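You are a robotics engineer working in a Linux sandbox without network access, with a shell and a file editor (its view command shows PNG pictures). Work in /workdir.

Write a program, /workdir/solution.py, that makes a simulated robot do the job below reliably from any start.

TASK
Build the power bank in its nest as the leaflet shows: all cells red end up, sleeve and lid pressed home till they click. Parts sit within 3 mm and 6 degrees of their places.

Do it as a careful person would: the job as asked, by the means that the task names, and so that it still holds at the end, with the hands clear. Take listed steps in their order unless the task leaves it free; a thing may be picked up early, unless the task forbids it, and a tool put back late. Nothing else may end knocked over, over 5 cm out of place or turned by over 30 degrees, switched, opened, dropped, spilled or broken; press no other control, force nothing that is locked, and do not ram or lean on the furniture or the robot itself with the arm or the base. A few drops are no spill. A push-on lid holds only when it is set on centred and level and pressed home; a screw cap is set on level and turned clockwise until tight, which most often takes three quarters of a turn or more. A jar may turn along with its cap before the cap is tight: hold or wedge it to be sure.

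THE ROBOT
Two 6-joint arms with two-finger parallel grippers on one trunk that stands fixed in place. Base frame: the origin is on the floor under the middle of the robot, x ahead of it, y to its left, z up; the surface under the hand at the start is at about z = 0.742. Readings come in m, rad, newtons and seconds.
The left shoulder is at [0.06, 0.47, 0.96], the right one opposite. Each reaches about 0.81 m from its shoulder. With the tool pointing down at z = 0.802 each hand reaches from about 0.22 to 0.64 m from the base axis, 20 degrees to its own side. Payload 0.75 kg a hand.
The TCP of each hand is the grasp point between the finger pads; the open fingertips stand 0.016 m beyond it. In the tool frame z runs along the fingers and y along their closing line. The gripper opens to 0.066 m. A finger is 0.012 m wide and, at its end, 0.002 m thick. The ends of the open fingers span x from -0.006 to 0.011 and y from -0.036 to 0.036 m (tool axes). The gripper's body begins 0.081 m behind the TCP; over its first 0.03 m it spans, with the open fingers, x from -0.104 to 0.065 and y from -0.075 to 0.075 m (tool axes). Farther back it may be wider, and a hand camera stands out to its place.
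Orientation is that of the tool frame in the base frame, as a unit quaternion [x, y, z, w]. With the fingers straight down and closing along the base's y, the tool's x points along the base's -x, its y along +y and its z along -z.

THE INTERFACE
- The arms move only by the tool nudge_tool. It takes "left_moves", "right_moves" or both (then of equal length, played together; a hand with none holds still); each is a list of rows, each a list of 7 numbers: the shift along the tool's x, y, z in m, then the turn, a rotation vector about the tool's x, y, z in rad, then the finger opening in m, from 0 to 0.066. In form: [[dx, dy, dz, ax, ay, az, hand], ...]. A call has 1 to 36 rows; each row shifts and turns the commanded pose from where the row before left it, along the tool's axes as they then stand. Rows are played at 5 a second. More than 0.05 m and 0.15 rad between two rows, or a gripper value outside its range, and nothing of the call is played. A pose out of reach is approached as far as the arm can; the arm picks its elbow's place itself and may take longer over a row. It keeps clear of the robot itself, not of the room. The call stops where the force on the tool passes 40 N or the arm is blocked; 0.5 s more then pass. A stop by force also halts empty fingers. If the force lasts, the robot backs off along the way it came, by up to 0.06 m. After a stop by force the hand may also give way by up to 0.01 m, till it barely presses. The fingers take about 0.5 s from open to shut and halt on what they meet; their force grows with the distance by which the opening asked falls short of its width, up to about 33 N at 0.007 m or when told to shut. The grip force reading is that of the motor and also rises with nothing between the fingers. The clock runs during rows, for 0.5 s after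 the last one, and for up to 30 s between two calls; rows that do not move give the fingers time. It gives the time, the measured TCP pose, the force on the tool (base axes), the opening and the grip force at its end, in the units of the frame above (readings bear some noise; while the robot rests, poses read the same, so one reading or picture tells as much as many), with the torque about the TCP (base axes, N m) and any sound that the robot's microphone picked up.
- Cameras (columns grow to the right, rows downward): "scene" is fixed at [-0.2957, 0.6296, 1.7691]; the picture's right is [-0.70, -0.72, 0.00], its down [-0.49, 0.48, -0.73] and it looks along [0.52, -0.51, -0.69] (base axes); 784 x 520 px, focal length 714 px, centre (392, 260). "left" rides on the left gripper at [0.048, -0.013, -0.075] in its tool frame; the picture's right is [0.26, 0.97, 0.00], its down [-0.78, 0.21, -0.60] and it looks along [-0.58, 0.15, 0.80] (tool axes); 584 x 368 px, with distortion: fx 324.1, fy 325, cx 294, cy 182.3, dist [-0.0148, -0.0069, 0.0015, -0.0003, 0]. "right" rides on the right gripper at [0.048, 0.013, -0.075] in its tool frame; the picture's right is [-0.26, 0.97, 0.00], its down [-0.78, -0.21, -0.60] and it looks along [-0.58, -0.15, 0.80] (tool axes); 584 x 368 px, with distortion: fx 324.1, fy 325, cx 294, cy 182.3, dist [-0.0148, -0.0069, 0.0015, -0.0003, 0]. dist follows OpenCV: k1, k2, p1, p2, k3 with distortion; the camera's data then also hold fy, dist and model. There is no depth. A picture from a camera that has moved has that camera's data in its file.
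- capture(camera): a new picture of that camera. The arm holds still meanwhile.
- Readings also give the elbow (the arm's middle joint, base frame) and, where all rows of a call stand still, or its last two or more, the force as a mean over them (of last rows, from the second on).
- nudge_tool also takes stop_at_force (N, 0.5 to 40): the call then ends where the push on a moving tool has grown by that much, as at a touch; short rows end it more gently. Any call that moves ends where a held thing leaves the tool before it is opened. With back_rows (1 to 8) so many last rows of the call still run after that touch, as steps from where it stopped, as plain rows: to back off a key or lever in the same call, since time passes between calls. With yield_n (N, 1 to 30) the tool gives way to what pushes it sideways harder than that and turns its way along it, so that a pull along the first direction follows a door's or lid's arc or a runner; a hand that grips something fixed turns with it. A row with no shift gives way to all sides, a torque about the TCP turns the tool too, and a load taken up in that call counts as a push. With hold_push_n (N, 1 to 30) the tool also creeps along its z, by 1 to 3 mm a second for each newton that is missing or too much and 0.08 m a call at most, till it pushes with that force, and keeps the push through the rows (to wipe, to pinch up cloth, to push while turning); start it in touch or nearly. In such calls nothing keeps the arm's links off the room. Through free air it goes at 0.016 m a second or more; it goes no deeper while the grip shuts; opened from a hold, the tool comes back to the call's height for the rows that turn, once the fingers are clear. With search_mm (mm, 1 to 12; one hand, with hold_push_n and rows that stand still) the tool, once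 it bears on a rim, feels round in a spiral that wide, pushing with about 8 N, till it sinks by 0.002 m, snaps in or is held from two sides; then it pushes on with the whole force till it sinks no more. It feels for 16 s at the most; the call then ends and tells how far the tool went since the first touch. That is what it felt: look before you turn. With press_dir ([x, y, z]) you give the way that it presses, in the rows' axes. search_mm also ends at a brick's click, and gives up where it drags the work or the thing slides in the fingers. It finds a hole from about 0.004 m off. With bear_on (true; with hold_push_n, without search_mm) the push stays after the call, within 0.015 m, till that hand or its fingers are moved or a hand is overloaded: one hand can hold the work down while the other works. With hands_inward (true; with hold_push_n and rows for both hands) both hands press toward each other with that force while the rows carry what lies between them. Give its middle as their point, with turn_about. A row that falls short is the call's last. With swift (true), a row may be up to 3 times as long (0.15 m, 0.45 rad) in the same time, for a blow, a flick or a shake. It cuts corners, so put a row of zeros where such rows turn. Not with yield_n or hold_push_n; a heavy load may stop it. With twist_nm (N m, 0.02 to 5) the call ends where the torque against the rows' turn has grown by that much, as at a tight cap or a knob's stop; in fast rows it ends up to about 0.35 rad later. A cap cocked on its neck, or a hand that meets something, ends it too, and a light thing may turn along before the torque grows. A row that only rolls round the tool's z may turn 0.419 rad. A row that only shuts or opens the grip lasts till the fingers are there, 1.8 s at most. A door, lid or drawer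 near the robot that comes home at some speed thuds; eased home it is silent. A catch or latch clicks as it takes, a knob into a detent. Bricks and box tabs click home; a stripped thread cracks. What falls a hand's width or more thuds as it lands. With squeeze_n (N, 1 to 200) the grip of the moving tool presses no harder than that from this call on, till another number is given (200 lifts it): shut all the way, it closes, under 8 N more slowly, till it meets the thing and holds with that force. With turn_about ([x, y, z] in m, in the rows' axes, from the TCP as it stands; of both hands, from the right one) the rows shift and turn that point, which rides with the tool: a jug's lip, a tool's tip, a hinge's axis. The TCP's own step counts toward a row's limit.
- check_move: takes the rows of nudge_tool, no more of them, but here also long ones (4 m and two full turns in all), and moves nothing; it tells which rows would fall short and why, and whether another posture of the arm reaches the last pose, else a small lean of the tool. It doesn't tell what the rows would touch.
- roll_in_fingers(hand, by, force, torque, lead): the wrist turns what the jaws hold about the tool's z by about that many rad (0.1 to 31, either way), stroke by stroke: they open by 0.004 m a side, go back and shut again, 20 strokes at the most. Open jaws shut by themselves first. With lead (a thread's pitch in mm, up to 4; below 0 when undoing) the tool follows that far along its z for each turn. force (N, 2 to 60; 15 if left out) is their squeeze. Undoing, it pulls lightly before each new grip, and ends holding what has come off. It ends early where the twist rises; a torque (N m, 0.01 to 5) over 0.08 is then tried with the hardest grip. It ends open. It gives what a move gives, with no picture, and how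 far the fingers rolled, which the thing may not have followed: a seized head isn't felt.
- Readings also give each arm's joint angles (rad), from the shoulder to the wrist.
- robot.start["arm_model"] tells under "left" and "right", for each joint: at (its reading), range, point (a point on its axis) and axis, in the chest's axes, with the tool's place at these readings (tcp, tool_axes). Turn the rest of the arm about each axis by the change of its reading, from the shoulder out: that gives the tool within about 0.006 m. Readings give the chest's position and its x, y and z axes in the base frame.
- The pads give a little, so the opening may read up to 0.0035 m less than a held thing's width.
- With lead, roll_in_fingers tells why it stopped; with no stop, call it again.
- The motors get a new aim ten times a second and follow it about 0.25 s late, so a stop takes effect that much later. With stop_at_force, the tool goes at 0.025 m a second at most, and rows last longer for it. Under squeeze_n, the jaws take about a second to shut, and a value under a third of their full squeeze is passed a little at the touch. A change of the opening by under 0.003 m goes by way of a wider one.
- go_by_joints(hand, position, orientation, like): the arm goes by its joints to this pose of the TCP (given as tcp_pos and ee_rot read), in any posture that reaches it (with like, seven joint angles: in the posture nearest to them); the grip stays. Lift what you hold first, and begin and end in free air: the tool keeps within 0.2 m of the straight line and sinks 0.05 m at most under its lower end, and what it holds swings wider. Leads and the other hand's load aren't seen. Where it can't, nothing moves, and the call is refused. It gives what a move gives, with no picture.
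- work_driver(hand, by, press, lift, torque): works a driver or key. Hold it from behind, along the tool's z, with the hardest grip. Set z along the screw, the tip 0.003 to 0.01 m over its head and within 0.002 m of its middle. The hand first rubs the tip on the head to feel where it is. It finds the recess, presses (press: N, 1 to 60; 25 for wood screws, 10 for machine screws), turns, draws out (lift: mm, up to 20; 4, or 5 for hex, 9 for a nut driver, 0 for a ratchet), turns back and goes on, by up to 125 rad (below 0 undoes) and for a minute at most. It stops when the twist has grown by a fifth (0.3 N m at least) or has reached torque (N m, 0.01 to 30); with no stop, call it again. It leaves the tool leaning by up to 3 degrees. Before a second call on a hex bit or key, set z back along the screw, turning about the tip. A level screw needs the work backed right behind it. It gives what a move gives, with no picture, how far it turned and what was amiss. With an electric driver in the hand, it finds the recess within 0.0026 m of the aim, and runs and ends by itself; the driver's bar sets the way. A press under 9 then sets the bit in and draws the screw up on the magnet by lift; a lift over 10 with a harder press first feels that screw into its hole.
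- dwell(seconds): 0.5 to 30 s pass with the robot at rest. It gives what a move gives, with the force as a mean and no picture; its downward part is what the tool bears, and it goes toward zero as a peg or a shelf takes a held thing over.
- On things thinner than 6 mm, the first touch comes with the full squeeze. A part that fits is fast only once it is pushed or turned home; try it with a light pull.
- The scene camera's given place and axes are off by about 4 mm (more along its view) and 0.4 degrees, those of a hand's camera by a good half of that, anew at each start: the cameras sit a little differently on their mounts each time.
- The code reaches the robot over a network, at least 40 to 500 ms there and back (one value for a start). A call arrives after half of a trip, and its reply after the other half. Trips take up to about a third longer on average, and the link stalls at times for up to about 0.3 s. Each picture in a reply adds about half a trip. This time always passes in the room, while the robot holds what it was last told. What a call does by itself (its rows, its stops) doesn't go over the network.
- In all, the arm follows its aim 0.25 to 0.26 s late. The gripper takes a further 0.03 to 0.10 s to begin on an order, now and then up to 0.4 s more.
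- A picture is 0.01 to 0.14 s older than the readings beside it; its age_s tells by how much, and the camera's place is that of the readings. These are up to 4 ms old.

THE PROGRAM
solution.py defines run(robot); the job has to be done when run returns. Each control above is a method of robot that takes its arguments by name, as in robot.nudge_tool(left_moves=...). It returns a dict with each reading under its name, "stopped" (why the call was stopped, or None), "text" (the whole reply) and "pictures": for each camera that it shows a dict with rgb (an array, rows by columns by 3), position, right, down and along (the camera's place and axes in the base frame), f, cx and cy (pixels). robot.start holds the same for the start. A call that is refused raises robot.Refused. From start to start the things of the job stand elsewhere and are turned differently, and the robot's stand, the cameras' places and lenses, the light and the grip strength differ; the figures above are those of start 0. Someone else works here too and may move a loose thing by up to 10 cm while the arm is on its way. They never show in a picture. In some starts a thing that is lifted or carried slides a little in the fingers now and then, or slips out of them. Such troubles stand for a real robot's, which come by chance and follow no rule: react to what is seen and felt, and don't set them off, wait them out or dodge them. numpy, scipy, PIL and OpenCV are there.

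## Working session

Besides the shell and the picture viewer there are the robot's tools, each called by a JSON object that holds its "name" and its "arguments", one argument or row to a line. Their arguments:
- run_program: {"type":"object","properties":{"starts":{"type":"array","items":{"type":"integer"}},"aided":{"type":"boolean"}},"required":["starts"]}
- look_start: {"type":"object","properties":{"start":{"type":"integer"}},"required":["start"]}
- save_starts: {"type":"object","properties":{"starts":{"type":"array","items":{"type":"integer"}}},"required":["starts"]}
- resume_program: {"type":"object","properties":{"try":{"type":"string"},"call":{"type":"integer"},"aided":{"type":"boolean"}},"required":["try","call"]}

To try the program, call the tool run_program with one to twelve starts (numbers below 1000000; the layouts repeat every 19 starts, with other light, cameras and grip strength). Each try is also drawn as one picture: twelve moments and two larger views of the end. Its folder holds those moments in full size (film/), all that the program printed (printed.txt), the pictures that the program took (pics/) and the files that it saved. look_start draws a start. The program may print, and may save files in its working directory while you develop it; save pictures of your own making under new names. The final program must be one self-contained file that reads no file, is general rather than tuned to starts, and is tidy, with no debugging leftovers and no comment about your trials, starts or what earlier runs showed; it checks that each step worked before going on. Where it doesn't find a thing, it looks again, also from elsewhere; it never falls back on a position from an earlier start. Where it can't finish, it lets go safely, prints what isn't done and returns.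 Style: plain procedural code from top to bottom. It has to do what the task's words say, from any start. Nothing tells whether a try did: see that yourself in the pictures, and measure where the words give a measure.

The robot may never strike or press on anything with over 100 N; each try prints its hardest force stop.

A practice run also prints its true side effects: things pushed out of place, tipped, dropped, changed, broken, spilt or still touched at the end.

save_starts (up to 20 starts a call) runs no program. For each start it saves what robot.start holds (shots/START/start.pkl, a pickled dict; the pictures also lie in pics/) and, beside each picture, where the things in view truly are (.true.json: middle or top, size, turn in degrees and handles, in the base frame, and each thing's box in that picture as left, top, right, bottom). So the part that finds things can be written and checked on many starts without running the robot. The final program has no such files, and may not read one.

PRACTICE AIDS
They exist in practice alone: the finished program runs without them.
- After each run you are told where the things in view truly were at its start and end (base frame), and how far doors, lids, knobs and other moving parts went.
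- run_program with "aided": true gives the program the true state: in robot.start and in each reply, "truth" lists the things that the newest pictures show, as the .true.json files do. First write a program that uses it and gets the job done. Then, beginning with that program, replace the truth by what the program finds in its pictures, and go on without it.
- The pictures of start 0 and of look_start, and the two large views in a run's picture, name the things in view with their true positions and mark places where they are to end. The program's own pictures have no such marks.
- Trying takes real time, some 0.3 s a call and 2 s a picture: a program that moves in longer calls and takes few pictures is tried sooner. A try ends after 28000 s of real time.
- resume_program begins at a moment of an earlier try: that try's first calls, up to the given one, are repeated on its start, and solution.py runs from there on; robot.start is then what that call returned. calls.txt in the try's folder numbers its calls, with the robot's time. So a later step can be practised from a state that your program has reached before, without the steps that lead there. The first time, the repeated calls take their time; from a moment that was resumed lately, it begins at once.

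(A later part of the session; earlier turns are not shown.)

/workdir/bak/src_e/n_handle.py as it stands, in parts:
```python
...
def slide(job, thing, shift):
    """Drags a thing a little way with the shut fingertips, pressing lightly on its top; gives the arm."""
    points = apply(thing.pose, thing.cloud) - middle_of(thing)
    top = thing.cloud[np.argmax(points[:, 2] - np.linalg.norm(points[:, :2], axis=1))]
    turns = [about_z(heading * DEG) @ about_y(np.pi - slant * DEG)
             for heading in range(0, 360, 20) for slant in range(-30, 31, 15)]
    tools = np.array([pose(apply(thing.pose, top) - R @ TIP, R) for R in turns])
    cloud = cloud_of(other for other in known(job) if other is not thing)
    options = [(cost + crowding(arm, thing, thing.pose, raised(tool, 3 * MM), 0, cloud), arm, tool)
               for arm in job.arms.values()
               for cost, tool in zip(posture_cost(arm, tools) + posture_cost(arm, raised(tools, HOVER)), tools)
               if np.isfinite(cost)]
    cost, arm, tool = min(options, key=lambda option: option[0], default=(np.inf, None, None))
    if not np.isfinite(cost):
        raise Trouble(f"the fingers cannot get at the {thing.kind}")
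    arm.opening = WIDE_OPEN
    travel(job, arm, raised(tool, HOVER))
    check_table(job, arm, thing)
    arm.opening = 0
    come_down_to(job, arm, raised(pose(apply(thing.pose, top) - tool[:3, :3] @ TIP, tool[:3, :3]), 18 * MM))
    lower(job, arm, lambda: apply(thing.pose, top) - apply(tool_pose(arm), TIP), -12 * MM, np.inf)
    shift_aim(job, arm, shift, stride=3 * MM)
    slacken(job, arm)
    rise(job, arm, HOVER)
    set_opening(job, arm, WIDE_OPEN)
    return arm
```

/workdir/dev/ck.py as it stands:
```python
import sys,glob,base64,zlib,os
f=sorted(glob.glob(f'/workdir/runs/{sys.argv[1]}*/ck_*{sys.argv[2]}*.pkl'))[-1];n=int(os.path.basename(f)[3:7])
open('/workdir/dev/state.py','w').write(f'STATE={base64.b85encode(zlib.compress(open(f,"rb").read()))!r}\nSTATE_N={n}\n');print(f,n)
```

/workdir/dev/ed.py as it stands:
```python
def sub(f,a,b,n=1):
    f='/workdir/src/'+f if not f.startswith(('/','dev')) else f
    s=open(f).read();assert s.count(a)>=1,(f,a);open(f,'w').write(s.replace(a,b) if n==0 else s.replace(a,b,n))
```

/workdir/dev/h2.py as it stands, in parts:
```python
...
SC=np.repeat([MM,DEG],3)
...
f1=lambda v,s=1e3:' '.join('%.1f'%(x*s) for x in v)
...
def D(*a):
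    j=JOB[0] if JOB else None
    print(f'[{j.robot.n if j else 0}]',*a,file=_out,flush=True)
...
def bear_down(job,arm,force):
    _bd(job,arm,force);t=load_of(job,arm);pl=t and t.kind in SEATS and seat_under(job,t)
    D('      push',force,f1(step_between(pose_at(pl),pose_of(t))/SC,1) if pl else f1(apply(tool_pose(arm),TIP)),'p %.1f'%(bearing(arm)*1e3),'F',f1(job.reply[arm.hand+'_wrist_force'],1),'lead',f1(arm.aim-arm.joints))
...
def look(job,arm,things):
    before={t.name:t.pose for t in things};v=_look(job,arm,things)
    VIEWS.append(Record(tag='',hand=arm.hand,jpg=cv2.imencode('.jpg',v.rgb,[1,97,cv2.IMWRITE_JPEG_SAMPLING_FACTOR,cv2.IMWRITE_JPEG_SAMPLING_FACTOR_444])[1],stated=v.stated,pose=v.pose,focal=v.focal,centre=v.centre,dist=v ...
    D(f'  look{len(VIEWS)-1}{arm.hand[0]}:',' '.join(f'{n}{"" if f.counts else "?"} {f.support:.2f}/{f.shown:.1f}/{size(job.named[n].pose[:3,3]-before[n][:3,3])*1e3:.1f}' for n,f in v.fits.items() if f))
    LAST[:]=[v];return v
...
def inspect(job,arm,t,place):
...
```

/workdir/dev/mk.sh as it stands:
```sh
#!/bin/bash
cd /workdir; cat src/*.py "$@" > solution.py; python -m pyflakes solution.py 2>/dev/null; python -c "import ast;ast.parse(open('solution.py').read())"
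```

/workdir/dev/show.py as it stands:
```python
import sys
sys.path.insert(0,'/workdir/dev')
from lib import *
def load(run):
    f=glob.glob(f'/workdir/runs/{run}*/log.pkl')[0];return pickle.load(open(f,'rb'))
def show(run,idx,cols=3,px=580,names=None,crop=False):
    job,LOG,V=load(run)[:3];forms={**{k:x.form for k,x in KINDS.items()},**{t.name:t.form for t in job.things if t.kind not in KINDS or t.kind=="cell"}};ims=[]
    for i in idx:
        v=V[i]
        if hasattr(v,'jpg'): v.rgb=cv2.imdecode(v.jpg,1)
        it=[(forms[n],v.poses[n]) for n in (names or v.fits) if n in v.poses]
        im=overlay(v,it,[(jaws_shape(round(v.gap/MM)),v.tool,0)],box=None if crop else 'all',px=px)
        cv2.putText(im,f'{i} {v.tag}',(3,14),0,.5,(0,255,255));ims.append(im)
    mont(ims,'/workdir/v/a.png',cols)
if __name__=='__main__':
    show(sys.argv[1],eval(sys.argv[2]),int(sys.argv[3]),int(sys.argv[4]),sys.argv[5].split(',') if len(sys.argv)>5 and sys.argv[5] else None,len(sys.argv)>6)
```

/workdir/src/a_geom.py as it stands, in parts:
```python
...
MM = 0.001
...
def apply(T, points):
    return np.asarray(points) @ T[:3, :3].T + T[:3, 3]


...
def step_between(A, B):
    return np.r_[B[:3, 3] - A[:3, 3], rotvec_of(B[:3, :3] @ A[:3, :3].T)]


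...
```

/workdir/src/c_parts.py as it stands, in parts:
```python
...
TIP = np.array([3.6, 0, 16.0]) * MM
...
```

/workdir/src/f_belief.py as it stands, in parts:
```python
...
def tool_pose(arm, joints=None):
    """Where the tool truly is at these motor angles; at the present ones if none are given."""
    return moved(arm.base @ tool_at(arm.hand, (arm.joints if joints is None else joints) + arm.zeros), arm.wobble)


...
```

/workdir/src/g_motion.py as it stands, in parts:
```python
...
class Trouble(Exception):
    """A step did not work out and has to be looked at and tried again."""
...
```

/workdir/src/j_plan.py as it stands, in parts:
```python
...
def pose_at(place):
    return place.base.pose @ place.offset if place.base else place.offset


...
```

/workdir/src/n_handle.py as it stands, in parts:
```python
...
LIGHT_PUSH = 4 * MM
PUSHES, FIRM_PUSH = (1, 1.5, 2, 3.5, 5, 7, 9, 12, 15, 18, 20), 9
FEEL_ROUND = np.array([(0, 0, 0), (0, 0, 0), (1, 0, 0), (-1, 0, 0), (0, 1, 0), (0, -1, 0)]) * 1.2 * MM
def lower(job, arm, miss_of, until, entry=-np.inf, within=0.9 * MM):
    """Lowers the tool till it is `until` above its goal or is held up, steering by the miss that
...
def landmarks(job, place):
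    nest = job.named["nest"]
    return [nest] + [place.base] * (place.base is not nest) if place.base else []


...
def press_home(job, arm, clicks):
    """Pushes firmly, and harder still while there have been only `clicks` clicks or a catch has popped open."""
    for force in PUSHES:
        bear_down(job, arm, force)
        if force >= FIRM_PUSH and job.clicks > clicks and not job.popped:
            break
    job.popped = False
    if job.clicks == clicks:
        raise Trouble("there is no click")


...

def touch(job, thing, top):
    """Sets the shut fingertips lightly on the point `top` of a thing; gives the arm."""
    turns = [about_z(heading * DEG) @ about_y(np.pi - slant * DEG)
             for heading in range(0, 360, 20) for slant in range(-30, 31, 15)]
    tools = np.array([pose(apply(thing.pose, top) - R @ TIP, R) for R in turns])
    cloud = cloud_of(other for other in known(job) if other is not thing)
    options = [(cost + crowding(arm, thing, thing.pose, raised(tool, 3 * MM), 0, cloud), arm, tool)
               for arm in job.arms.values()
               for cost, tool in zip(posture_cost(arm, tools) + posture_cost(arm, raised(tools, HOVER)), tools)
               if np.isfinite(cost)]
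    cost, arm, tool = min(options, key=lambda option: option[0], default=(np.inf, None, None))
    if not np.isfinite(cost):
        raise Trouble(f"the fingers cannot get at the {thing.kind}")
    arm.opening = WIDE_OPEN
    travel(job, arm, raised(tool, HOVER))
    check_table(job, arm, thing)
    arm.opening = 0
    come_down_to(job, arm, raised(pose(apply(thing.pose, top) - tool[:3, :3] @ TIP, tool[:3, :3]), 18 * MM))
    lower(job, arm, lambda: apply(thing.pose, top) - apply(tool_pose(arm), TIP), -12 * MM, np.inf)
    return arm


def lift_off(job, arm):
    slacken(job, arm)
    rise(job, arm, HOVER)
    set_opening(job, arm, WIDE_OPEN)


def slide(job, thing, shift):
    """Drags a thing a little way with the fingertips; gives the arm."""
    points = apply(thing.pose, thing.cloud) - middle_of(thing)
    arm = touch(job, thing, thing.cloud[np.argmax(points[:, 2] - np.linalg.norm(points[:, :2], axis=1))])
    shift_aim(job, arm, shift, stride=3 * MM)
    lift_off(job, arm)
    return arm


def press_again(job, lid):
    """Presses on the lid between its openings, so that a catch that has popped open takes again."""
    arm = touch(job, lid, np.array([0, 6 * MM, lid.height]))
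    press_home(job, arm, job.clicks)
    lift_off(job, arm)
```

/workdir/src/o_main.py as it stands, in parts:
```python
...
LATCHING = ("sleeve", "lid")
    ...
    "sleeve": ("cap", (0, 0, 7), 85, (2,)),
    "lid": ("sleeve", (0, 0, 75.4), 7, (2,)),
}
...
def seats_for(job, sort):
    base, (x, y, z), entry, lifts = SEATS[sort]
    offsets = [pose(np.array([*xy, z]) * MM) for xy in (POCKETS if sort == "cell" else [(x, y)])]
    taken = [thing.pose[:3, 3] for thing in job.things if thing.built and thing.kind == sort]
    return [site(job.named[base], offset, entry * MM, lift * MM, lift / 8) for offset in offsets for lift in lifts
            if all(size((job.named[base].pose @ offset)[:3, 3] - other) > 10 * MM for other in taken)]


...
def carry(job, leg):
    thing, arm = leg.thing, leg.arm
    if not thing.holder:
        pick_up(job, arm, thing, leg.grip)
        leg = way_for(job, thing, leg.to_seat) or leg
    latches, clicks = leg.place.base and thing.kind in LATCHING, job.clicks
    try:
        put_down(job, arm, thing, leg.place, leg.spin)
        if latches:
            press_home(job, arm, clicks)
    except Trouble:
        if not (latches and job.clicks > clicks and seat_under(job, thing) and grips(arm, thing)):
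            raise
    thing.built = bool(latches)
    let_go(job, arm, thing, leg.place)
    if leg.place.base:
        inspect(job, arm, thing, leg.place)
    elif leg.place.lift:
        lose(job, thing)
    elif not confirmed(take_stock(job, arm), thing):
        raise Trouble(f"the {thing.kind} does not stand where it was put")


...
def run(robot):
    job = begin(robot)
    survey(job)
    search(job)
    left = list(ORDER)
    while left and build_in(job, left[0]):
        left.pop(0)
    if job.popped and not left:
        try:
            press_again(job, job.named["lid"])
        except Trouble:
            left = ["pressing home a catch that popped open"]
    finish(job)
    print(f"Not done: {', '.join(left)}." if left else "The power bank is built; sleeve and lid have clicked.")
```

```bash
cd /workdir; for s in 51 52 53 41 57 49; do awk '/== sleeve/{f=1} f' runs/039_start$s/dbg.txt | grep -A1 -B1 heard | cut -c1-90 | tr '\n' '|'; echo; done; cat > /tmp/e.py <<'E'
import sys;sys.path.insert(0,'/workdir/dev')
from ed import sub
sub('n_handle.py','PUSHES, FIRM_PUSH = (1, 1.5, 2, 3.5, 5, 7, 9, 12, 15, 18, 20), 9','PUSHES = (1, 1.5, 2, 3.5, 5, 7, 9, 11, 13, 15)')
sub('n_handle.py','''    """Pushes firmly, and harder still while there have been only `clicks` clicks or a catch has popped open."""
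    for force in PUSHES:
        bear_down(job, arm, force)
        if force >= FIRM_PUSH and job.clicks > clicks and not job.popped:
            break
    job.popped = False
    if job.clicks == clicks:
        raise Trouble("there is no click")
''','''    """Pushes harder and harder while there have been only `clicks` clicks or a catch has popped open."""
    for force in PUSHES:
        if job.clicks > clicks and not job.popped:
            return
        bear_down(job, arm, force)
    if job.clicks == clicks or job.popped:
        raise Trouble("there is no click")
''')
sub('n_handle.py','''def press_again(job, lid):
    """Presses on the lid between its openings, so that a catch that has popped open takes again."""
    arm = touch(job, lid, np.array([0, 6 * MM, lid.height]))
    press_home(job, arm, job.clicks)
    lift_off(job, arm)''','''def press_lid(job, lid):
    """Presses on the loose lid between its openings. Held in the jaws, it would jerk the sleeve off its catch."""
    clicks = job.clicks
    arm = touch(job, lid, np.array([0, 3 * MM, lid.height]))
    try:
        press_home(job, arm, clicks)
    finally:
        lift_off(job, arm)
    return arm''')
sub('o_main.py','''    latches, clicks = leg.place.base and thing.kind in LATCHING, job.clicks
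''','''    latches, clicks = leg.place.base and thing.kind == "sleeve", job.clicks
''')
sub('o_main.py','''    if leg.place.base:
        inspect(job, arm, thing, leg.place)
''','''    if leg.place.base and thing.kind == "lid":
        look(job, arm, [*landmarks(job, leg.place), thing])
        if job.clicks == clicks or job.popped:
            arm = press_lid(job, thing)
        thing.built = True
    if leg.place.base:
        inspect(job, arm, thing, leg.place)
''')
sub('o_main.py','(0, 0, 75.4), 7, (2,))','(0, 0, 75.4), 7, (2.5,))')
sub('o_main.py','''    if job.popped and not left:
        try:
            press_again(job, job.named["lid"])
        except Trouble:
            left = ["pressing home a catch that popped open"]
''','')
sub('dev/h2.py','''LAST=[]
''','''LAST=[]
_pl=press_lid
def press_lid(job,lid):
    D('  LID rests',f1(step_between(pose_at(seats_for(job,'lid')[0]),lid.pose)/SC,1));return _pl(job,lid)
''')
E
python /tmp/e.py; python dev/ck.py 039_start52 0791; dev/mk.sh dev/h2.py dev/state.py
```

```text
[962]       push 1 -0.1 0.3 1.0 3.6 1.9 -179.7 p 3.0 F -5.7 -1.8 5.6 lead -1.7 -3.5 2.8 -5|[963]    heard snap|[963]       push 1.5 -0.6 0.8 0.6 3.5 1.8 -179.8 p 4.1 F 4.7 2.9 6.4 lead -1.8 -2.5 3.7 -8|--|[1029]       push 5 -0.3 -0.9 0.9 -0.8 0.5 -0.3 p 12.3 F -9.1 -4.7 9.0 lead -0.3 8.4 6.5 -|[1030]    heard snap|[1030]       push 7 -0.4 -0.6 -0.0 -0.9 0.3 -0.1 p 15.5 F -3.9 -0.6 9.4 lead -1.4 12.5 8.3|
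[777]   at 0.0 -0.5 1.7 -0.5 0.1 0.8 lift 0.002 p -0.6|[778]    heard snap|[778]       push 1 -0.1 -1.6 0.7 1.3 -1.8 -179.4 p 2.1 F 8.8 8.4 3.9 lead 2.0 0.5 -8.7 -11|--|[831]       push 5 -0.6 -1.0 1.5 -0.2 -0.4 -0.2 p 11.2 F 4.7 6.2 9.3 lead 0.1 9.9 1.6 -12.|[832]    heard snap, pop|[832]       push 7 -1.4 -1.3 1.1 -0.3 -0.4 -0.4 p 15.2 F 8.6 9.6 10.9 lead -1.7 16.0 3.1 -|
[885]        -0.5 -1.2 -7.8 p 4.0 s 0.0  -2.0 5.8 -9.3|[886]    heard snap|[886]        -0.2 -0.5 -7.1 p 3.3 s 0.7  -0.6 3.6 -8.2|--|[946]       push 5 -1.2 -0.8 1.0 -1.0 0.4 0.2 p 11.5 F 12.4 9.7 11.0 lead -0.0 9.3 4.2 -11|[947]    heard snap, pop|[947]       push 7 -1.5 -0.9 0.4 -1.0 0.2 0.1 p 14.9 F -1.0 -0.8 9.0 lead -0.9 15.0 3.7 -1|--|[951]       push 18 -1.6 -1.5 -0.6 -1.0 -0.4 -0.1 p 36.9 F 11.0 9.0 24.8 lead -0.7 44.4 16|[952]    heard snap|[952]       push 20 -1.4 -1.2 -0.8 -0.9 -0.8 -0.2 p 41.2 F 16.5 12.0 29.6 lead -1.6 52.7 1|
[989]       push 1 1.0 1.0 1.9 -0.8 0.3 179.3 p 2.8 F 11.6 8.1 7.4 lead 0.3 -3.3 1.6 -7.8 |[990]    heard snap|[990]       push 1.5 0.9 -0.7 0.9 -0.8 0.4 179.2 p 3.1 F 10.7 7.1 8.4 lead 1.5 0.5 -4.7 -7|--|[1046]       push 5 -0.1 -0.1 1.5 -0.1 -0.1 -0.1 p 11.3 F 11.2 7.5 13.0 lead 0.2 7.7 7.3 -|[1047]    heard snap|[1047]       push 7 -0.3 -0.3 0.9 -0.1 -0.1 -0.1 p 14.8 F 2.8 1.8 13.5 lead 0.0 13.0 7.8 -|
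[619]       push 3.5 0.1 -0.4 1.1 1.1 -0.8 0.6 p 6.9 F 1.9 2.1 11.0 lead -0.1 2.4 6.3 -4.2|[620]    heard snap|[620]       push 5 0.0 0.3 0.9 0.9 -0.8 0.6 p 9.8 F 1.8 3.5 10.6 lead -1.8 3.5 13.4 -2.7 0|--|[931]        -3.0 -1.5 -6.1 p 3.0 s 1.0  5.2 -12.9 24.3|[932]    heard pop|[932]        -2.6 -2.8 -6.3 p 4.2 s -0.2  4.9 -10.1 22.7|--|[948]        -1.1 -0.8 -9.4 p -5.2 s 0.0 F 3.2 -23.6 17.2|[949]    heard snap|[949]        -0.5 -0.2 -8.4 p -6.2 s 2.5 F 3.3 -27.4 20.5|
[571]       push 15 3.0 2.3 4.5 1.5 0.5 -1.2 p 31.4 F -9.5 -8.1 23.2 lead 1.7 29.7 26.9 -2|[572]    heard snap|[572]       push 18 0.2 1.3 -2.7 0.9 0.7 -0.5 p 31.4 F -8.1 -6.6 22.9 lead -2.8 31.5 23.0 |--|[610]       push 5 0.1 0.0 1.2 -0.6 0.4 0.6 p 11.3 F 5.2 4.9 12.9 lead 0.6 7.1 7.2 -13.6 6|[611]    heard snap|[611]       push 7 0.0 -0.3 0.2 -1.0 0.5 0.5 p 14.7 F -6.1 -5.1 11.8 lead -1.3 9.5 15.0 -6|
/workdir/runs/039_start52/ck_0791.pkl 791
```

{"name": "resume_program", "arguments": {
  "try": "039_start52",
  "call": 791
}}

```text
start 52: the program ran to its end; ended at 1194 s after 66 calls; force stops 0; side effects: none; picture: runs/040_start52/film.png
truly, at the start (base frame, m): bottom cap middle [0.35, 0.066, 0.749], turned 158.0 degrees; green contact board middle [0.464, -0.172, 0.756], turned -91.0 degrees; cell cage middle [0.316, 0.276, 0.782], turned -110.0 degrees; cell middle [0.338, 0.376, 0.774], turned -140.0 degrees; cell middle [0.465, 0.305, 0.779], turned -50.0 degrees; cell middle [0.33, 0.205, 0.774], turned 128.0 degrees; cell middle [0.56, 0.248, 0.749], turned 87.0 degrees; cell middle [0.328, 0.153, 0.774], turned -123.0 degrees; cell middle [0.412, 0.063, 0.756], turned -12.0 degrees; blue contact board middle [0.463, -0.272, 0.759], turned -91.0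 degrees; red control board middle [0.461, -0.372, 0.76], turned -91.0 degrees; power button middle [0.357, -0.181, 0.748], turned 125.0 degrees; sleeve middle [0.323, -0.094, 0.781], turned -55.0 degrees; port lid middle [0.35, -0.362, 0.749], turned 4.0 degrees; board rest middle [0.463, -0.272, 0.748], turned -91.0 degrees; leaflet middle [0.622, -0.008, 0.873], turned -92.0 degrees
truly, at the end (base frame, m): bottom cap middle [0.449, -0.001, 0.755], turned -90.0 degrees; red control board middle [0.45, -0.001, 0.836], turned -90.0 degrees; power button middle [0.439, -0.001, 0.84], turned 11.0 degrees; sleeve middle [0.449, -0.001, 0.795], turned -90.0 degrees; port lid middle [0.449, -0.001, 0.837], turned -90.0 degrees; charger middle [0.293, -0.675, 0.753], turned -90.0 degrees; cable box middle [0.39, -0.675, 0.749], turned -92.0 degrees; board rest middle [0.463, -0.272, 0.748], turned -91.0 degrees; cell stand middle [0.464, 0.245, 0.753], turned -90.0 degrees
Setback: there is no click.
left []
lid <snap, pop> | calls 857 views 10 cpu 6
```

```bash
cd /workdir; awk '/  at /{f=1} f' runs/040_start52/dbg.txt | cut -c1-150;  awk '/== sleeve/{f=1} f' runs/039_start49/dbg.txt | grep -v "load\| F -\?[0-9.]* -\?[0-9.]* -\?[0-9.]*$" | head -48 | tail -42| cut -c1-130
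```

```text
[822]   at 0.0 -0.2 2.4 -0.6 -0.0 -0.1 lift 0.0025 p -3.8
[828]   look6r: nest 1.00/0.2/0.0 lid 0.79/1.0/1.9
[828]   LID rests 0.4 0.5 1.8 0.2 1.2 0.1
[830]   look7r: nest 0.98/0.2/0.0 lid 0.78/1.0/0.2
[831]        3.0 3.6 -14.9 p -3.0 s 7.0  -0.6 3.3 -22.7
[832]        3.0 3.2 -3.8 p -7.0 s 7.9  1.4 -0.6 -27.3
[833]        1.1 1.5 -3.3 p 0.2 s 3.8  3.1 6.9 -19.5
[834]        0.9 1.3 -2.9 p 3.6 s 0.4  3.7 15.2 -23.2
[835]        0.8 1.2 -2.9 p 4.0 s -0.0  4.2 15.3 -22.0
[836]        -0.0 0.0 -3.1 p 4.2 s -0.2  4.2 14.9 -21.2
[838]       push 1 453.8 6.3 849.0 p 2.9 F 10.6 9.5 8.2 lead -1.3 -0.3 -1.4 0.1 5.2 -6.0
[839]       push 1.5 453.5 5.5 848.9 p 3.9 F 10.9 10.0 7.8 lead 0.3 1.4 -3.2 -7.9 8.3 -1.2
[840]       push 2 453.1 4.9 848.7 p 4.9 F 11.8 12.0 7.6 lead -0.1 3.4 -4.8 -10.1 12.0 6.8
[841]       push 3.5 452.9 4.6 848.7 p 8.1 F 9.5 10.4 7.8 lead -1.4 5.3 3.0 -3.9 7.5 -1.5
[842]       push 5 452.3 4.1 848.7 p 11.4 F 13.2 11.6 10.2 lead -1.2 11.2 1.2 -8.0 10.8 3.2
[843]       push 7 452.0 3.7 848.4 p 15.1 F 9.9 9.8 11.6 lead -1.3 14.9 5.8 -8.0 11.0 -1.1
[844]    heard snap, pop
[844]       push 9 451.5 3.5 847.8 p 19.1 F 7.6 7.3 12.8 lead -2.1 20.9 5.9 -9.5 16.1 -0.3
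[845]       push 11 451.3 3.6 847.8 p 23.7 F 2.2 3.6 14.4 lead -1.5 26.7 8.2 -14.7 18.2 -0.7
[846]       push 13 451.2 3.6 847.7 p 27.8 F 10.0 8.3 17.8 lead -0.2 29.5 16.0 -17.7 12.5 0.1
[847]       push 15 451.4 3.8 847.6 p 31.8 F 3.6 5.3 18.8 lead -0.4 35.3 16.5 -20.0 18.2 1.0
[850] !! Setback: there is no click.
[852]   face 451.0 7.1 839.6 lid left
[853]   look8l: nest 0.98/0.2/0.0 lid 0.88/1.0/1.6
[853]   sits True -0.6 0.2 0.8 -0.0 0.3 -0.8
[855]   face 449.8 6.8 845.0 lid right
[856]   look9r: nest 0.98/0.2/0.0 sleeve? 0.56/0.1/0.0 lid 0.87/1.0/1.0
[856]   sits True -0.5 -0.7 0.5 0.1 0.2 -0.6
[857] !! left []
[857] !! lid <snap, pop> | calls 857 views 10 cpu 6
[526]   look106r: nest 0.80/0.5/0.0 cap? 0.70/0.1/0.0
[529]   look107r: nest 0.77/0.5/0.0
[534]   look108r: sleeve 0.84/0.8/0.0 nest 0.79/0.4/0.0
[539]        0.1 1.3 -83.8 p -18.0 s 2.5  6.3 -36.7 1.7
[540]        0.0 0.4 -84.1 p -15.2 s 2.5  6.1 -32.3 2.8
[541]        0.0 -0.9 -84.3 p -12.6 s 2.5  4.4 -29.8 6.5
[542]        -0.5 -1.3 -84.1 p -10.3 s 2.5  -1.5 -29.6 12.6
[543]        -0.7 -1.2 -83.6 p -8.3 s 2.5  -2.1 -31.2 22.1
[544]        -1.8 0.7 -80.2 p -9.2 s 8.0  -0.3 -29.3 16.5
[545]        -3.3 -0.0 -77.4 p -4.0 s 8.0  4.0 -23.1 21.3
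[546]        -3.0 -0.7 -71.2 p -2.3 s 6.3  5.1 -18.7 18.6
[547]        -1.8 -1.2 -65.0 p -2.2 s 6.2  5.1 -16.4 14.9
[548]        -2.3 -1.9 -58.3 p -2.6 s 6.6  5.1 -21.9 24.0
[549]        -2.4 -2.5 -52.4 p -1.9 s 5.9  4.9 -22.7 27.8
[550]        -1.6 -2.6 -47.2 p -1.2 s 5.2  3.5 -17.6 20.4
[551]        -0.1 -2.0 -42.0 p -1.2 s 5.2  -2.4 -15.2 16.1
[552]        -1.9 -1.2 -35.7 p -2.3 s 6.3  -0.9 -18.6 18.7
[553]        -1.5 -0.9 -29.6 p -2.0 s 6.0  2.2 -16.7 16.1
[554]        -2.2 -1.3 -23.8 p -1.8 s 5.8  3.0 -18.3 19.8
[555]        -2.2 -1.8 -17.1 p -2.7 s 6.7  2.9 -20.8 21.5
[556]        -2.2 -1.6 -10.7 p -2.4 s 4.4  2.7 -20.4 22.4
[557]        -2.2 -1.8 -7.5 p -1.2 s 2.8  3.6 -19.1 23.6
[558]        -2.5 -3.0 -7.0 p 0.9 s 2.5  3.7 -15.2 22.2
[559]        -2.7 -3.8 -6.6 p 3.0 s 1.0  -1.8 -11.2 20.4
[560]        -2.6 -4.0 -6.5 p 3.9 s 0.1  -1.1 -10.3 20.5
[561]        -2.6 -3.9 -6.2 p 3.7 s 0.3  -3.0 -10.5 20.3
[562]   at 2.6 3.9 6.2 1.9 -1.0 0.3 lift 0.002 p 4.0
[563]       push 1 2.6 3.9 6.2 1.9 -1.0 0.3 p 3.1 F -2.5 -3.1 8.1 lead 0.0 -3.3 2.8 -7.4 2.9 0.0
[564]       push 1.5 2.6 3.9 6.2 1.8 -0.8 0.3 p 4.2 F -6.1 -6.2 7.0 lead 1.1 -6.8 13.6 -7.5 -7.5 -2.2
[565]       push 2 2.6 3.9 6.1 1.8 -0.7 0.2 p 5.2 F -4.4 -3.9 8.3 lead 0.0 -0.5 4.0 -8.6 3.2 -0.9
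[566]       push 3.5 2.6 3.9 6.0 1.8 -0.7 0.2 p 8.3 F -2.7 -3.1 10.1 lead -0.0 3.4 5.6 -10.0 4.0 0.0
[567]       push 5 2.5 3.8 6.0 1.8 -0.6 0.1 p 11.5 F -1.3 -1.1 11.2 lead 0.2 7.3 8.1 -12.1 3.5 -2.3
[568]       push 7 2.5 3.6 5.9 1.8 -0.5 -0.1 p 15.6 F -0.6 -0.6 14.1 lead 0.6 12.7 10.2 -14.1 4.2 -3.1
[569]       push 9 2.8 3.4 5.8 1.8 -0.4 -0.3 p 19.8 F -7.2 -6.4 15.5 lead 1.1 18.3 11.8 -17.1 6.5 -2.7
[570]       push 12 2.7 3.1 5.5 1.7 -0.0 -0.7 p 25.8 F -7.4 -6.2 17.6 lead 0.6 23.5 21.3 -17.5 1.4 -9.2
[571]       push 15 3.0 2.3 4.5 1.5 0.5 -1.2 p 31.4 F -9.5 -8.1 23.2 lead 1.7 29.7 26.9 -20.5 0.7 -12.5
[572]    heard snap
[572]       push 18 0.2 1.3 -2.7 0.9 0.7 -0.5 p 31.4 F -8.1 -6.6 22.9 lead -2.8 31.5 23.0 -22.6 7.8 9.3
[579]   look109r: nest 0.99/0.2/0.0 sleeve 0.83/0.6/1.3
[579]   OFF sleeve red -0.1 -0.8 75.2 yaw -0.7 0.92/0.9
[579]   OFF sleeve button -11.3 -0.7 79.3 yaw 1.4 0.77/1.0
[579]   way lid  seat  right cost 4.2 final True tilt 24 camup True tip 0.0 0.0 7.5 lift 2 to 453.7 -1.4 831.6 t 0.3
```

```bash
cd /workdir; cat > dev/x6.py <<'E'
def TR(job,tag):
    out=[]
    for cam in ('scene',):
        r=job.robot.capture(camera=cam)
        out+=[f"{t['name'].split()[-1]} {t['centre']} t{t['tilt']} {t['foot_top_z']}" for t in r['truth'] if t['name'] in ('sleeve','port lid','bottom cap','red control board','power button')]
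    D('   TRUE',tag,' | '.join(out))
    return r
_bd2=bear_down
def bear_down(job,arm,force):
    _bd2(job,arm,force)
    if job.reply.get('heard'): D('   TEXT',job.reply['text'][-500:].replace('\n',' ; '),repr(job.reply['heard']))
    TR(job,force)
_lo=lift_off
def lift_off(job,arm):
    _lo(job,arm);r=TR(job,'off');D([t for t in r['truth'] if t['name'] in ('sleeve','port lid')]);D([k for k in r])
_to=touch
def touch(job,t,top):
    TR(job,'before');return _to(job,t,top)
E
dev/mk.sh dev/h2.py dev/state.py dev/x6.py
```

```text
(no output)
```

{"name": "resume_program", "arguments": {
  "try": "039_start52",
  "call": 791,
  "aided": true
}}

```text
start 52: the program ran to its end; ended at 1223 s after 108 calls; force stops 0; side effects: none; picture: runs/041_start52/film.png
truly, at the start (base frame, m): bottom cap middle [0.35, 0.066, 0.749], turned 158.0 degrees; green contact board middle [0.464, -0.172, 0.756], turned -91.0 degrees; cell cage middle [0.316, 0.276, 0.782], turned -110.0 degrees; cell middle [0.338, 0.376, 0.774], turned -140.0 degrees; cell middle [0.465, 0.305, 0.779], turned -50.0 degrees; cell middle [0.33, 0.205, 0.774], turned 128.0 degrees; cell middle [0.56, 0.248, 0.749], turned 87.0 degrees; cell middle [0.328, 0.153, 0.774], turned -123.0 degrees; cell middle [0.412, 0.063, 0.756], turned -12.0 degrees; blue contact board middle [0.463, -0.272, 0.759], turned -91.0 degrees; red control board middle [0.461, -0.372, 0.76], turned -91.0 degrees; power button middle [0.357, -0.181, 0.748], turned 125.0 degrees; sleeve middle [0.323, -0.094, 0.781], turned -55.0 degrees; port lid middle [0.35, -0.362, 0.749], turned 4.0 degrees; board rest middle [0.463, -0.272, 0.748], turned -91.0 degrees; leaflet middle [0.622, -0.008,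 0.873], turned -92.0 degrees
truly, at the end (base frame, m): bottom cap middle [0.45, 0.0, 0.755], turned -90.0 degrees; red control board middle [0.449, -0.001, 0.836], turned -89.0 degrees; power button middle [0.438, -0.002, 0.84], turned 14.0 degrees; sleeve middle [0.45, 0.0, 0.795], turned -90.0 degrees; port lid middle [0.45, -0.001, 0.839], turned -90.0 degrees; charger middle [0.293, -0.675, 0.753], turned -90.0 degrees; cable box middle [0.39, -0.675, 0.749], turned -92.0 degrees; board rest middle [0.463, -0.272, 0.748], turned -91.0 degrees; cell stand middle [0.464, 0.245, 0.753], turned -90.0 degrees
Setback: there is no click.
left []
lid <pop> lid <snap> <snap> | calls 899 views 17 cpu 7
```

```bash
cd /workdir; awk '/  at /{f=1} f' runs/041_start52/dbg.txt | cut -c1-620
```

```text
[820]   at -0.2 -0.7 2.9 -0.1 -0.2 -0.0 lift 0.0025 p -4.1
[826]   look6r: nest 1.00/0.2/0.0 lid 0.80/1.0/2.1
[826]   LID rests -0.1 -0.3 2.1 -0.1 1.5 0.1
[827]    TRUE before cap [0.45, 0.0, 0.755] t0 [0.748, 0.761] | board [0.45, -0.001, 0.836] t0 [0.831, 0.841] | button [0.439, -0.001, 0.84] t0 [0.835, 0.846] | sleeve [0.45, 0.0, 0.795] t0 [0.756, 0.835] | lid [0.45, -0.001, 0.839] t0 [0.832, 0.845]
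[829]   look7r: nest 1.00/0.2/0.0 lid 0.78/1.0/0.1
[830]        3.2 4.9 -12.9 p -5.0 s 8.0  -3.4 2.7 -27.1
[831]        3.7 3.0 -7.1 p -2.9 s 6.9  0.7 4.5 -24.7
[832]        4.3 0.6 -3.8 p 0.6 s 3.4  -2.3 8.4 -22.3
[833]    heard pop
[833]        4.5 -3.1 -3.9 p 4.1 s -0.1  -8.1 13.3 -21.9
[834]        3.7 -3.4 -3.8 p 3.8 s 0.2  -7.6 13.3 -23.3
[835]        3.5 -3.5 -3.8 p 4.0 s -0.0  -8.1 13.5 -22.9
[837]       push 1 448.4 8.8 850.0 p 2.9 F 8.5 7.7 7.6 lead -2.3 3.7 -8.7 -2.1 8.3 -5.0
[838]    TRUE 1 cap [0.451, 0.0, 0.755] t0 [0.748, 0.761] | board [0.458, 0.004, 0.836] t0 [0.831, 0.842] | button [0.447, 0.003, 0.841] t7 [0.834, 0.848] | sleeve [0.453, 0.001, 0.798] t3 [0.757, 0.84] | lid [0.456, 0.001, 0.841] t3 [0.833, 0.85]
[839]       push 1.5 446.8 8.0 849.9 p 3.8 F 8.3 7.7 8.4 lead -1.9 4.0 -8.1 -6.9 10.8 -0.8
[840]    TRUE 1.5 cap [0.451, 0.0, 0.755] t0 [0.748, 0.761] | board [0.457, 0.003, 0.836] t0 [0.831, 0.842] | button [0.446, 0.002, 0.841] t9 [0.834, 0.848] | sleeve [0.452, 0.0, 0.798] t2 [0.757, 0.838] | lid [0.454, 0.0, 0.841] t3 [0.833, 0.85]
[841]       push 2 445.2 6.8 849.7 p 4.8 F -0.8 -0.8 8.8 lead -0.6 6.9 -11.0 -11.5 13.2 3.4
[842]    TRUE 2 cap [0.451, 0.0, 0.755] t0 [0.748, 0.761] | board [0.454, 0.002, 0.836] t0 [0.831, 0.841] | button [0.443, 0.001, 0.841] t10 [0.834, 0.848] | sleeve [0.451, 0.0, 0.797] t1 [0.757, 0.837] | lid [0.452, -0.001, 0.841] t3 [0.833, 0.85]
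[843]       push 3.5 443.8 5.9 849.6 p 8.0 F 6.5 6.5 11.2 lead -1.8 7.7 -0.7 -3.9 5.3 1.0
[844]    TRUE 3.5 cap [0.451, 0.0, 0.755] t0 [0.748, 0.761] | board [0.454, 0.002, 0.836] t0 [0.831, 0.841] | button [0.443, 0.0, 0.841] t12 [0.834, 0.848] | sleeve [0.451, 0.0, 0.797] t0 [0.757, 0.836] | lid [0.451, 0.0, 0.842] t4 [0.832, 0.851]
[845]       push 5 443.0 4.6 849.1 p 10.6 F 5.9 5.4 10.6 lead -0.9 10.8 1.1 -5.1 8.0 -1.0
[846]    TRUE 5 cap [0.451, 0.0, 0.755] t0 [0.748, 0.761] | board [0.453, 0.001, 0.836] t0 [0.831, 0.841] | button [0.442, -0.001, 0.841] t15 [0.834, 0.849] | sleeve [0.451, 0.0, 0.797] t0 [0.757, 0.836] | lid [0.451, -0.001, 0.841] t3 [0.832, 0.85]
[847]       push 7 441.6 2.8 848.3 p 14.4 F 0.7 1.2 14.2 lead -1.5 18.3 -1.2 -5.8 11.2 0.4
[848]    TRUE 7 cap [0.451, 0.0, 0.755] t0 [0.748, 0.761] | board [0.452, 0.0, 0.836] t0 [0.831, 0.841] | button [0.441, -0.002, 0.841] t21 [0.833, 0.849] | sleeve [0.451, -0.001, 0.797] t1 [0.757, 0.837] | lid [0.45, -0.002, 0.841] t2 [0.833, 0.849]
[849]       push 9 440.6 0.8 848.0 p 18.8 F 0.2 -0.9 14.4 lead 0.7 24.0 1.0 -13.5 11.2 7.1
[850]    TRUE 9 cap [0.451, 0.0, 0.755] t0 [0.748, 0.761] | board [0.451, 0.0, 0.836] t1 [0.831, 0.841] | button [0.439, -0.004, 0.842] t30 [0.833, 0.85] | sleeve [0.45, -0.002, 0.797] t3 [0.756, 0.839] | lid [0.449, -0.004, 0.841] t4 [0.831, 0.851]
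[851]       push 11 439.3 0.1 848.2 p 23.1 F 6.5 6.8 17.1 lead -3.3 29.4 4.9 -7.3 16.1 -4.7
[852]    TRUE 11 cap [0.451, 0.0, 0.755] t0 [0.748, 0.761] | board [0.449, -0.001, 0.836] t2 [0.831, 0.842] | button [0.438, -0.004, 0.842] t30 [0.833, 0.85] | sleeve [0.449, -0.002, 0.798] t3 [0.756, 0.84] | lid [0.448, -0.005, 0.842] t5 [0.831, 0.852]
[853]       push 13 439.0 -0.1 848.1 p 26.8 F 6.9 6.9 19.7 lead -2.2 30.2 14.5 -9.5 13.1 -5.5
[854]    TRUE 13 cap [0.451, 0.0, 0.755] t0 [0.748, 0.761] | board [0.449, -0.001, 0.836] t2 [0.831, 0.842] | button [0.438, -0.004, 0.842] t29 [0.833, 0.85] | sleeve [0.449, -0.002, 0.798] t4 [0.756, 0.84] | lid [0.448, -0.005, 0.842] t5 [0.831, 0.852]
[855]       push 15 438.2 -0.3 848.2 p 30.8 F 0.7 1.4 21.6 lead -1.4 37.8 11.2 -19.1 19.8 1.4
[856]    TRUE 15 cap [0.451, 0.0, 0.755] t0 [0.748, 0.761] | board [0.448, -0.001, 0.837] t2 [0.831, 0.842] | button [0.437, -0.004, 0.842] t29 [0.833, 0.85] | sleeve [0.449, -0.002, 0.798] t4 [0.756, 0.841] | lid [0.447, -0.005, 0.842] t5 [0.831, 0.852]
[860]    TRUE off cap [0.45, 0.0, 0.755] t0 [0.748, 0.761] | board [0.45, -0.001, 0.836] t0 [0.831, 0.841] | button [0.438, -0.001, 0.84] t0 [0.835, 0.846] | sleeve [0.45, 0.0, 0.797] t0 [0.757, 0.836] | lid [0.45, 0.0, 0.84] t0 [0.833, 0.846]
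[860] [{'name': 'sleeve', 'centre': [0.45, 0.0, 0.797], 'size': [0.076, 0.054, 0.079], 'yaw': -90.0, 'tilt': 0, 'foot_top_z': [0.757, 0.836]}, {'name': 'port lid', 'centre': [0.45, 0.0, 0.84], 'size': [0.076, 0.054, 0.013], 'yaw': -90.0, 'tilt': 0, 'foot_top_z': [0.833, 0.846]}]
[860] ['stopped', 'text', 'taken', 'truth', 'pictures']
[860] !! Setback: there is no click.
[862]   face 450.4 6.3 839.8 lid left
[863]   look8l: nest 0.97/0.2/0.0 lid 0.85/1.0/2.0
[863]   sits False 0.8 1.3 3.1 -0.1 0.4 -0.5
[863]   way lid  seat  left cost 4.6 final True tilt 24 camup True tip 0.0 0.0 7.5 lift 2 to 450.4 6.5 831.1 t 0.3
[863] == lid at 451.2 7.9 840.7 yaw -89 tilt 0 left final True t 1181
[865]   look9l: nest 1.00/0.2/0.0 stand 1.00/0.4/0.8 lid 0.78/1.0/0.4
[868]   look10l: nest? 1.00/0.1/0.0 stand 1.00/0.2/0.2 lid 0.79/0.9/0.1
[868]        0.3 -0.4 -17.3 p -2.3 s 8.0 F 2.9 -9.3 0.3
[869]        0.5 -0.5 -8.5 p -3.2 s 4.3 F 1.3 -14.9 9.3
[870]        -0.2 -0.0 -4.9 p -2.5 s 2.5 F 0.8 -14.5 10.4
[871]        -0.1 -0.5 -1.7 p -3.2 s 2.2 F -0.3 -13.4 5.6
[873]    heard snap
[875]   look11l: 
[875]     load 0.68/0.9 True
[875]   held 1.3 -0.1 -0.4 0.5 0.8 -0.0 gap 0.0535
[875]   way lid held seat  left cost 3.1 final True tilt 23 camup True tip -1.0 -0.1 6.6 lift 2 to 450.4 6.5 831.1 t 0.2
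[877]   look12l: 
[877]     load 0.70/0.9 True
[880]   look13l: nest? 1.00/0.1/0.0
[880]     load 0.78/0.9 True
[880]        1.5 -1.7 -21.2 p -2.5 s 4.1 F -0.2 -5.0 -7.1
[881]        1.5 -1.8 -14.7 p -4.9 s 0.0 F -0.3 -7.5 -8.9
[882]        -0.7 0.2 -13.6 p -5.9 s 1.1 F -2.3 -6.3 -15.5
[884]     load 0.82/0.9 True
[884]   look14l: lid 0.82/0.9/0.0 nest? 1.00/0.0/0.0
[884]        -0.1 0.0 -12.3 p -6.1 s 2.7 F -2.8 -6.7 -15.6
[885]        -0.3 0.7 -11.1 p -4.7 s 2.5 F -2.7 -9.1 -5.7
[886]        -0.9 1.6 -10.3 p -3.0 s 0.0 F -2.0 -8.5 -2.4
[887]        0.2 0.6 -8.6 p -4.8 s 2.5 F 1.4 -13.6 1.7
[888]        -0.1 0.6 -7.3 p -3.6 s 2.5 F 2.0 -11.2 0.5
[889]        0.1 -0.2 -5.0 p -3.4 s 2.5  0.3 -9.7 -2.1
[890]        -0.4 -0.3 -4.8 p -1.1 s 2.5  -0.0 -6.3 -0.7
[891]   at 0.7 0.2 2.5 0.2 0.3 -0.4 lift 0.0025 p -0.9
[893]    heard snap
[897]   look15l: nest 1.00/0.2/0.0 lid 0.80/1.0/2.2
[898]   look16l: nest 1.00/0.2/0.0 lid 0.80/1.0/0.0
[899] !! left []
[899] !! lid <pop> lid <snap> <snap> | calls 899 views 17 cpu 7
```

```bash
cd /workdir; python dev/show.py 041_start52 "[11,12,13,14,15,16]" 3 420 lid,sleeve; grep -n "^ *\(8[0-9]\|9[0-9]\|10[0-9]\)[^0-9]" runs/041_start52/calls.txt | tail -30 | cut -c1-170
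```

```text
80:80 195.5 s nudge_tool
81:81 195.7 s capture
82:82 201.2 s nudge_tool
83:83 202.7 s nudge_tool
84:84 202.8 s capture
85:85 204.5 s nudge_tool
86:86 209.7 s nudge_tool
87:87 209.9 s capture
88:88 216.0 s nudge_tool
89:89 220.4 s nudge_tool
90:90 220.6 s capture
91:91 225.2 s nudge_tool
92:92 225.4 s capture
93:93 228.3 s nudge_tool
94:94 231.3 s nudge_tool
95:95 231.5 s capture
96:96 235.2 s nudge_tool
97:97 235.3 s capture
98:98 242.5 s nudge_tool
99:99 248.3 s nudge_tool
100:100 248.4 s capture
101:101 249.9 s nudge_tool
102:102 250.7 s nudge_tool
103:103 250.9 s capture
104:104 252.6 s nudge_tool
105:105 253.4 s nudge_tool
106:106 254.3 s nudge_tool
107:107 255.1 s nudge_tool
108:108 256.0 s nudge_tool
109:109 256.9 s nudge_tool
```

View /workdir/v/a.png

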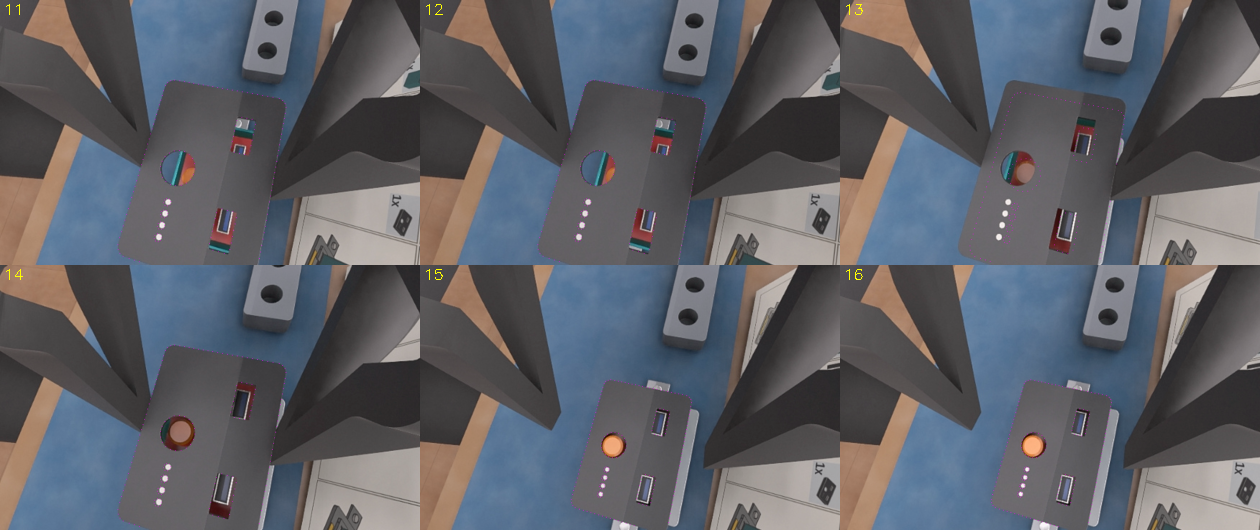

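```bash
cd /workdir; cat > /tmp/e.py <<'E'
import sys;sys.path.insert(0,'/workdir/dev')
from ed import sub
sub('n_handle.py','''def touch(job, thing, top):
    """Sets the shut fingertips lightly on the point `top` of a thing; gives the arm."""''','''def point_at(job, thing, top):
    """Takes the shut fingertips to just over the point `top` of a thing; gives the arm."""''')
sub('n_handle.py','''    lower(job, arm, lambda: apply(thing.pose, top) - apply(tool_pose(arm), TIP), -12 * MM, np.inf)
    return arm
''','''    lower(job, arm, lambda: apply(thing.pose, top) - apply(tool_pose(arm), TIP), 3.5 * MM, 3.5 * MM, 1.5 * MM)
    return arm
''')
sub('n_handle.py','''    arm = touch(job, thing, thing.cloud[np.argmax(points[:, 2] - np.linalg.norm(points[:, :2], axis=1))])
''','''    top = thing.cloud[np.argmax(points[:, 2] - np.linalg.norm(points[:, :2], axis=1))]
    arm = point_at(job, thing, top)
    lower(job, arm, lambda: apply(thing.pose, top) - apply(tool_pose(arm), TIP), -12 * MM, np.inf)
''')
sub('n_handle.py','arm = touch(job, lid,','arm = point_at(job, lid,')
sub('dev/x6.py','''_to=touch
def touch(job,t,top):
    TR(job,'before');return _to(job,t,top)''','''_to=point_at
def point_at(job,t,top):
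    TR(job,'before');a=_to(job,t,top);D('   at',f1(apply(tool_pose(a),TIP)),'z',tool_pose(a)[:3,2],'y',tool_pose(a)[:3,1],a.hand,'lead',f1(a.aim-a.joints),'q',f1(a.joints));return a''')
sub('dev/x6.py',''';D([t for t in r['truth'] if t['name'] in ('sleeve','port lid')]);D([k for k in r])''',''';D(r['text'][:200])''')
sub('dev/x6.py','''    TR(job,force)''','''    D('      q',f1(arm.joints));TR(job,force)''')
sub('dev/x6.py',''' {t['foot_top_z']}''','')
sub('dev/x6.py',''','red control board','power button')''',''')''')
E
python /tmp/e.py;dev/mk.sh dev/h2.py dev/state.py dev/x6.py
```

```text
(no output)
```

{"name": "resume_program", "arguments": {
  "try": "039_start52",
  "call": 791,
  "aided": true
}}

```text
start 52: the program ran to its end; ended at 1201 s after 82 calls; force stops 0; side effects: none; picture: runs/042_start52/film.png
truly, at the start (base frame, m): bottom cap middle [0.35, 0.066, 0.749], turned 158.0 degrees; green contact board middle [0.464, -0.172, 0.756], turned -91.0 degrees; cell cage middle [0.316, 0.276, 0.782], turned -110.0 degrees; cell middle [0.338, 0.376, 0.774], turned -140.0 degrees; cell middle [0.465, 0.305, 0.779], turned -50.0 degrees; cell middle [0.33, 0.205, 0.774], turned 128.0 degrees; cell middle [0.56, 0.248, 0.749], turned 87.0 degrees; cell middle [0.328, 0.153, 0.774], turned -123.0 degrees; cell middle [0.412, 0.063, 0.756], turned -12.0 degrees; blue contact board middle [0.463, -0.272, 0.759], turned -91.0 degrees; red control board middle [0.461, -0.372, 0.76], turned -91.0 degrees; power button middle [0.357, -0.181, 0.748], turned 125.0 degrees; sleeve middle [0.323, -0.094, 0.781], turned -55.0 degrees; port lid middle [0.35, -0.362, 0.749], turned 4.0 degrees; board rest middle [0.463, -0.272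, 0.748], turned -91.0 degrees; leaflet middle [0.622, -0.008, 0.873], turned -92.0 degrees
truly, at the end (base frame, m): bottom cap middle [0.449, -0.001, 0.755], turned -90.0 degrees; red control board middle [0.45, -0.001, 0.836], turned -90.0 degrees; power button middle [0.438, -0.001, 0.84], turned 11.0 degrees; sleeve middle [0.449, -0.001, 0.795], turned -90.0 degrees; port lid middle [0.449, -0.001, 0.837], turned -90.0 degrees; charger middle [0.293, -0.675, 0.753], turned -90.0 degrees; cable box middle [0.39, -0.675, 0.749], turned -92.0 degrees; board rest middle [0.463, -0.272, 0.748], turned -91.0 degrees; cell stand middle [0.464, 0.245, 0.753], turned -90.0 degrees
Setback: there is no click.
left []
lid <snap, pop> | calls 873 views 10 cpu 6
```

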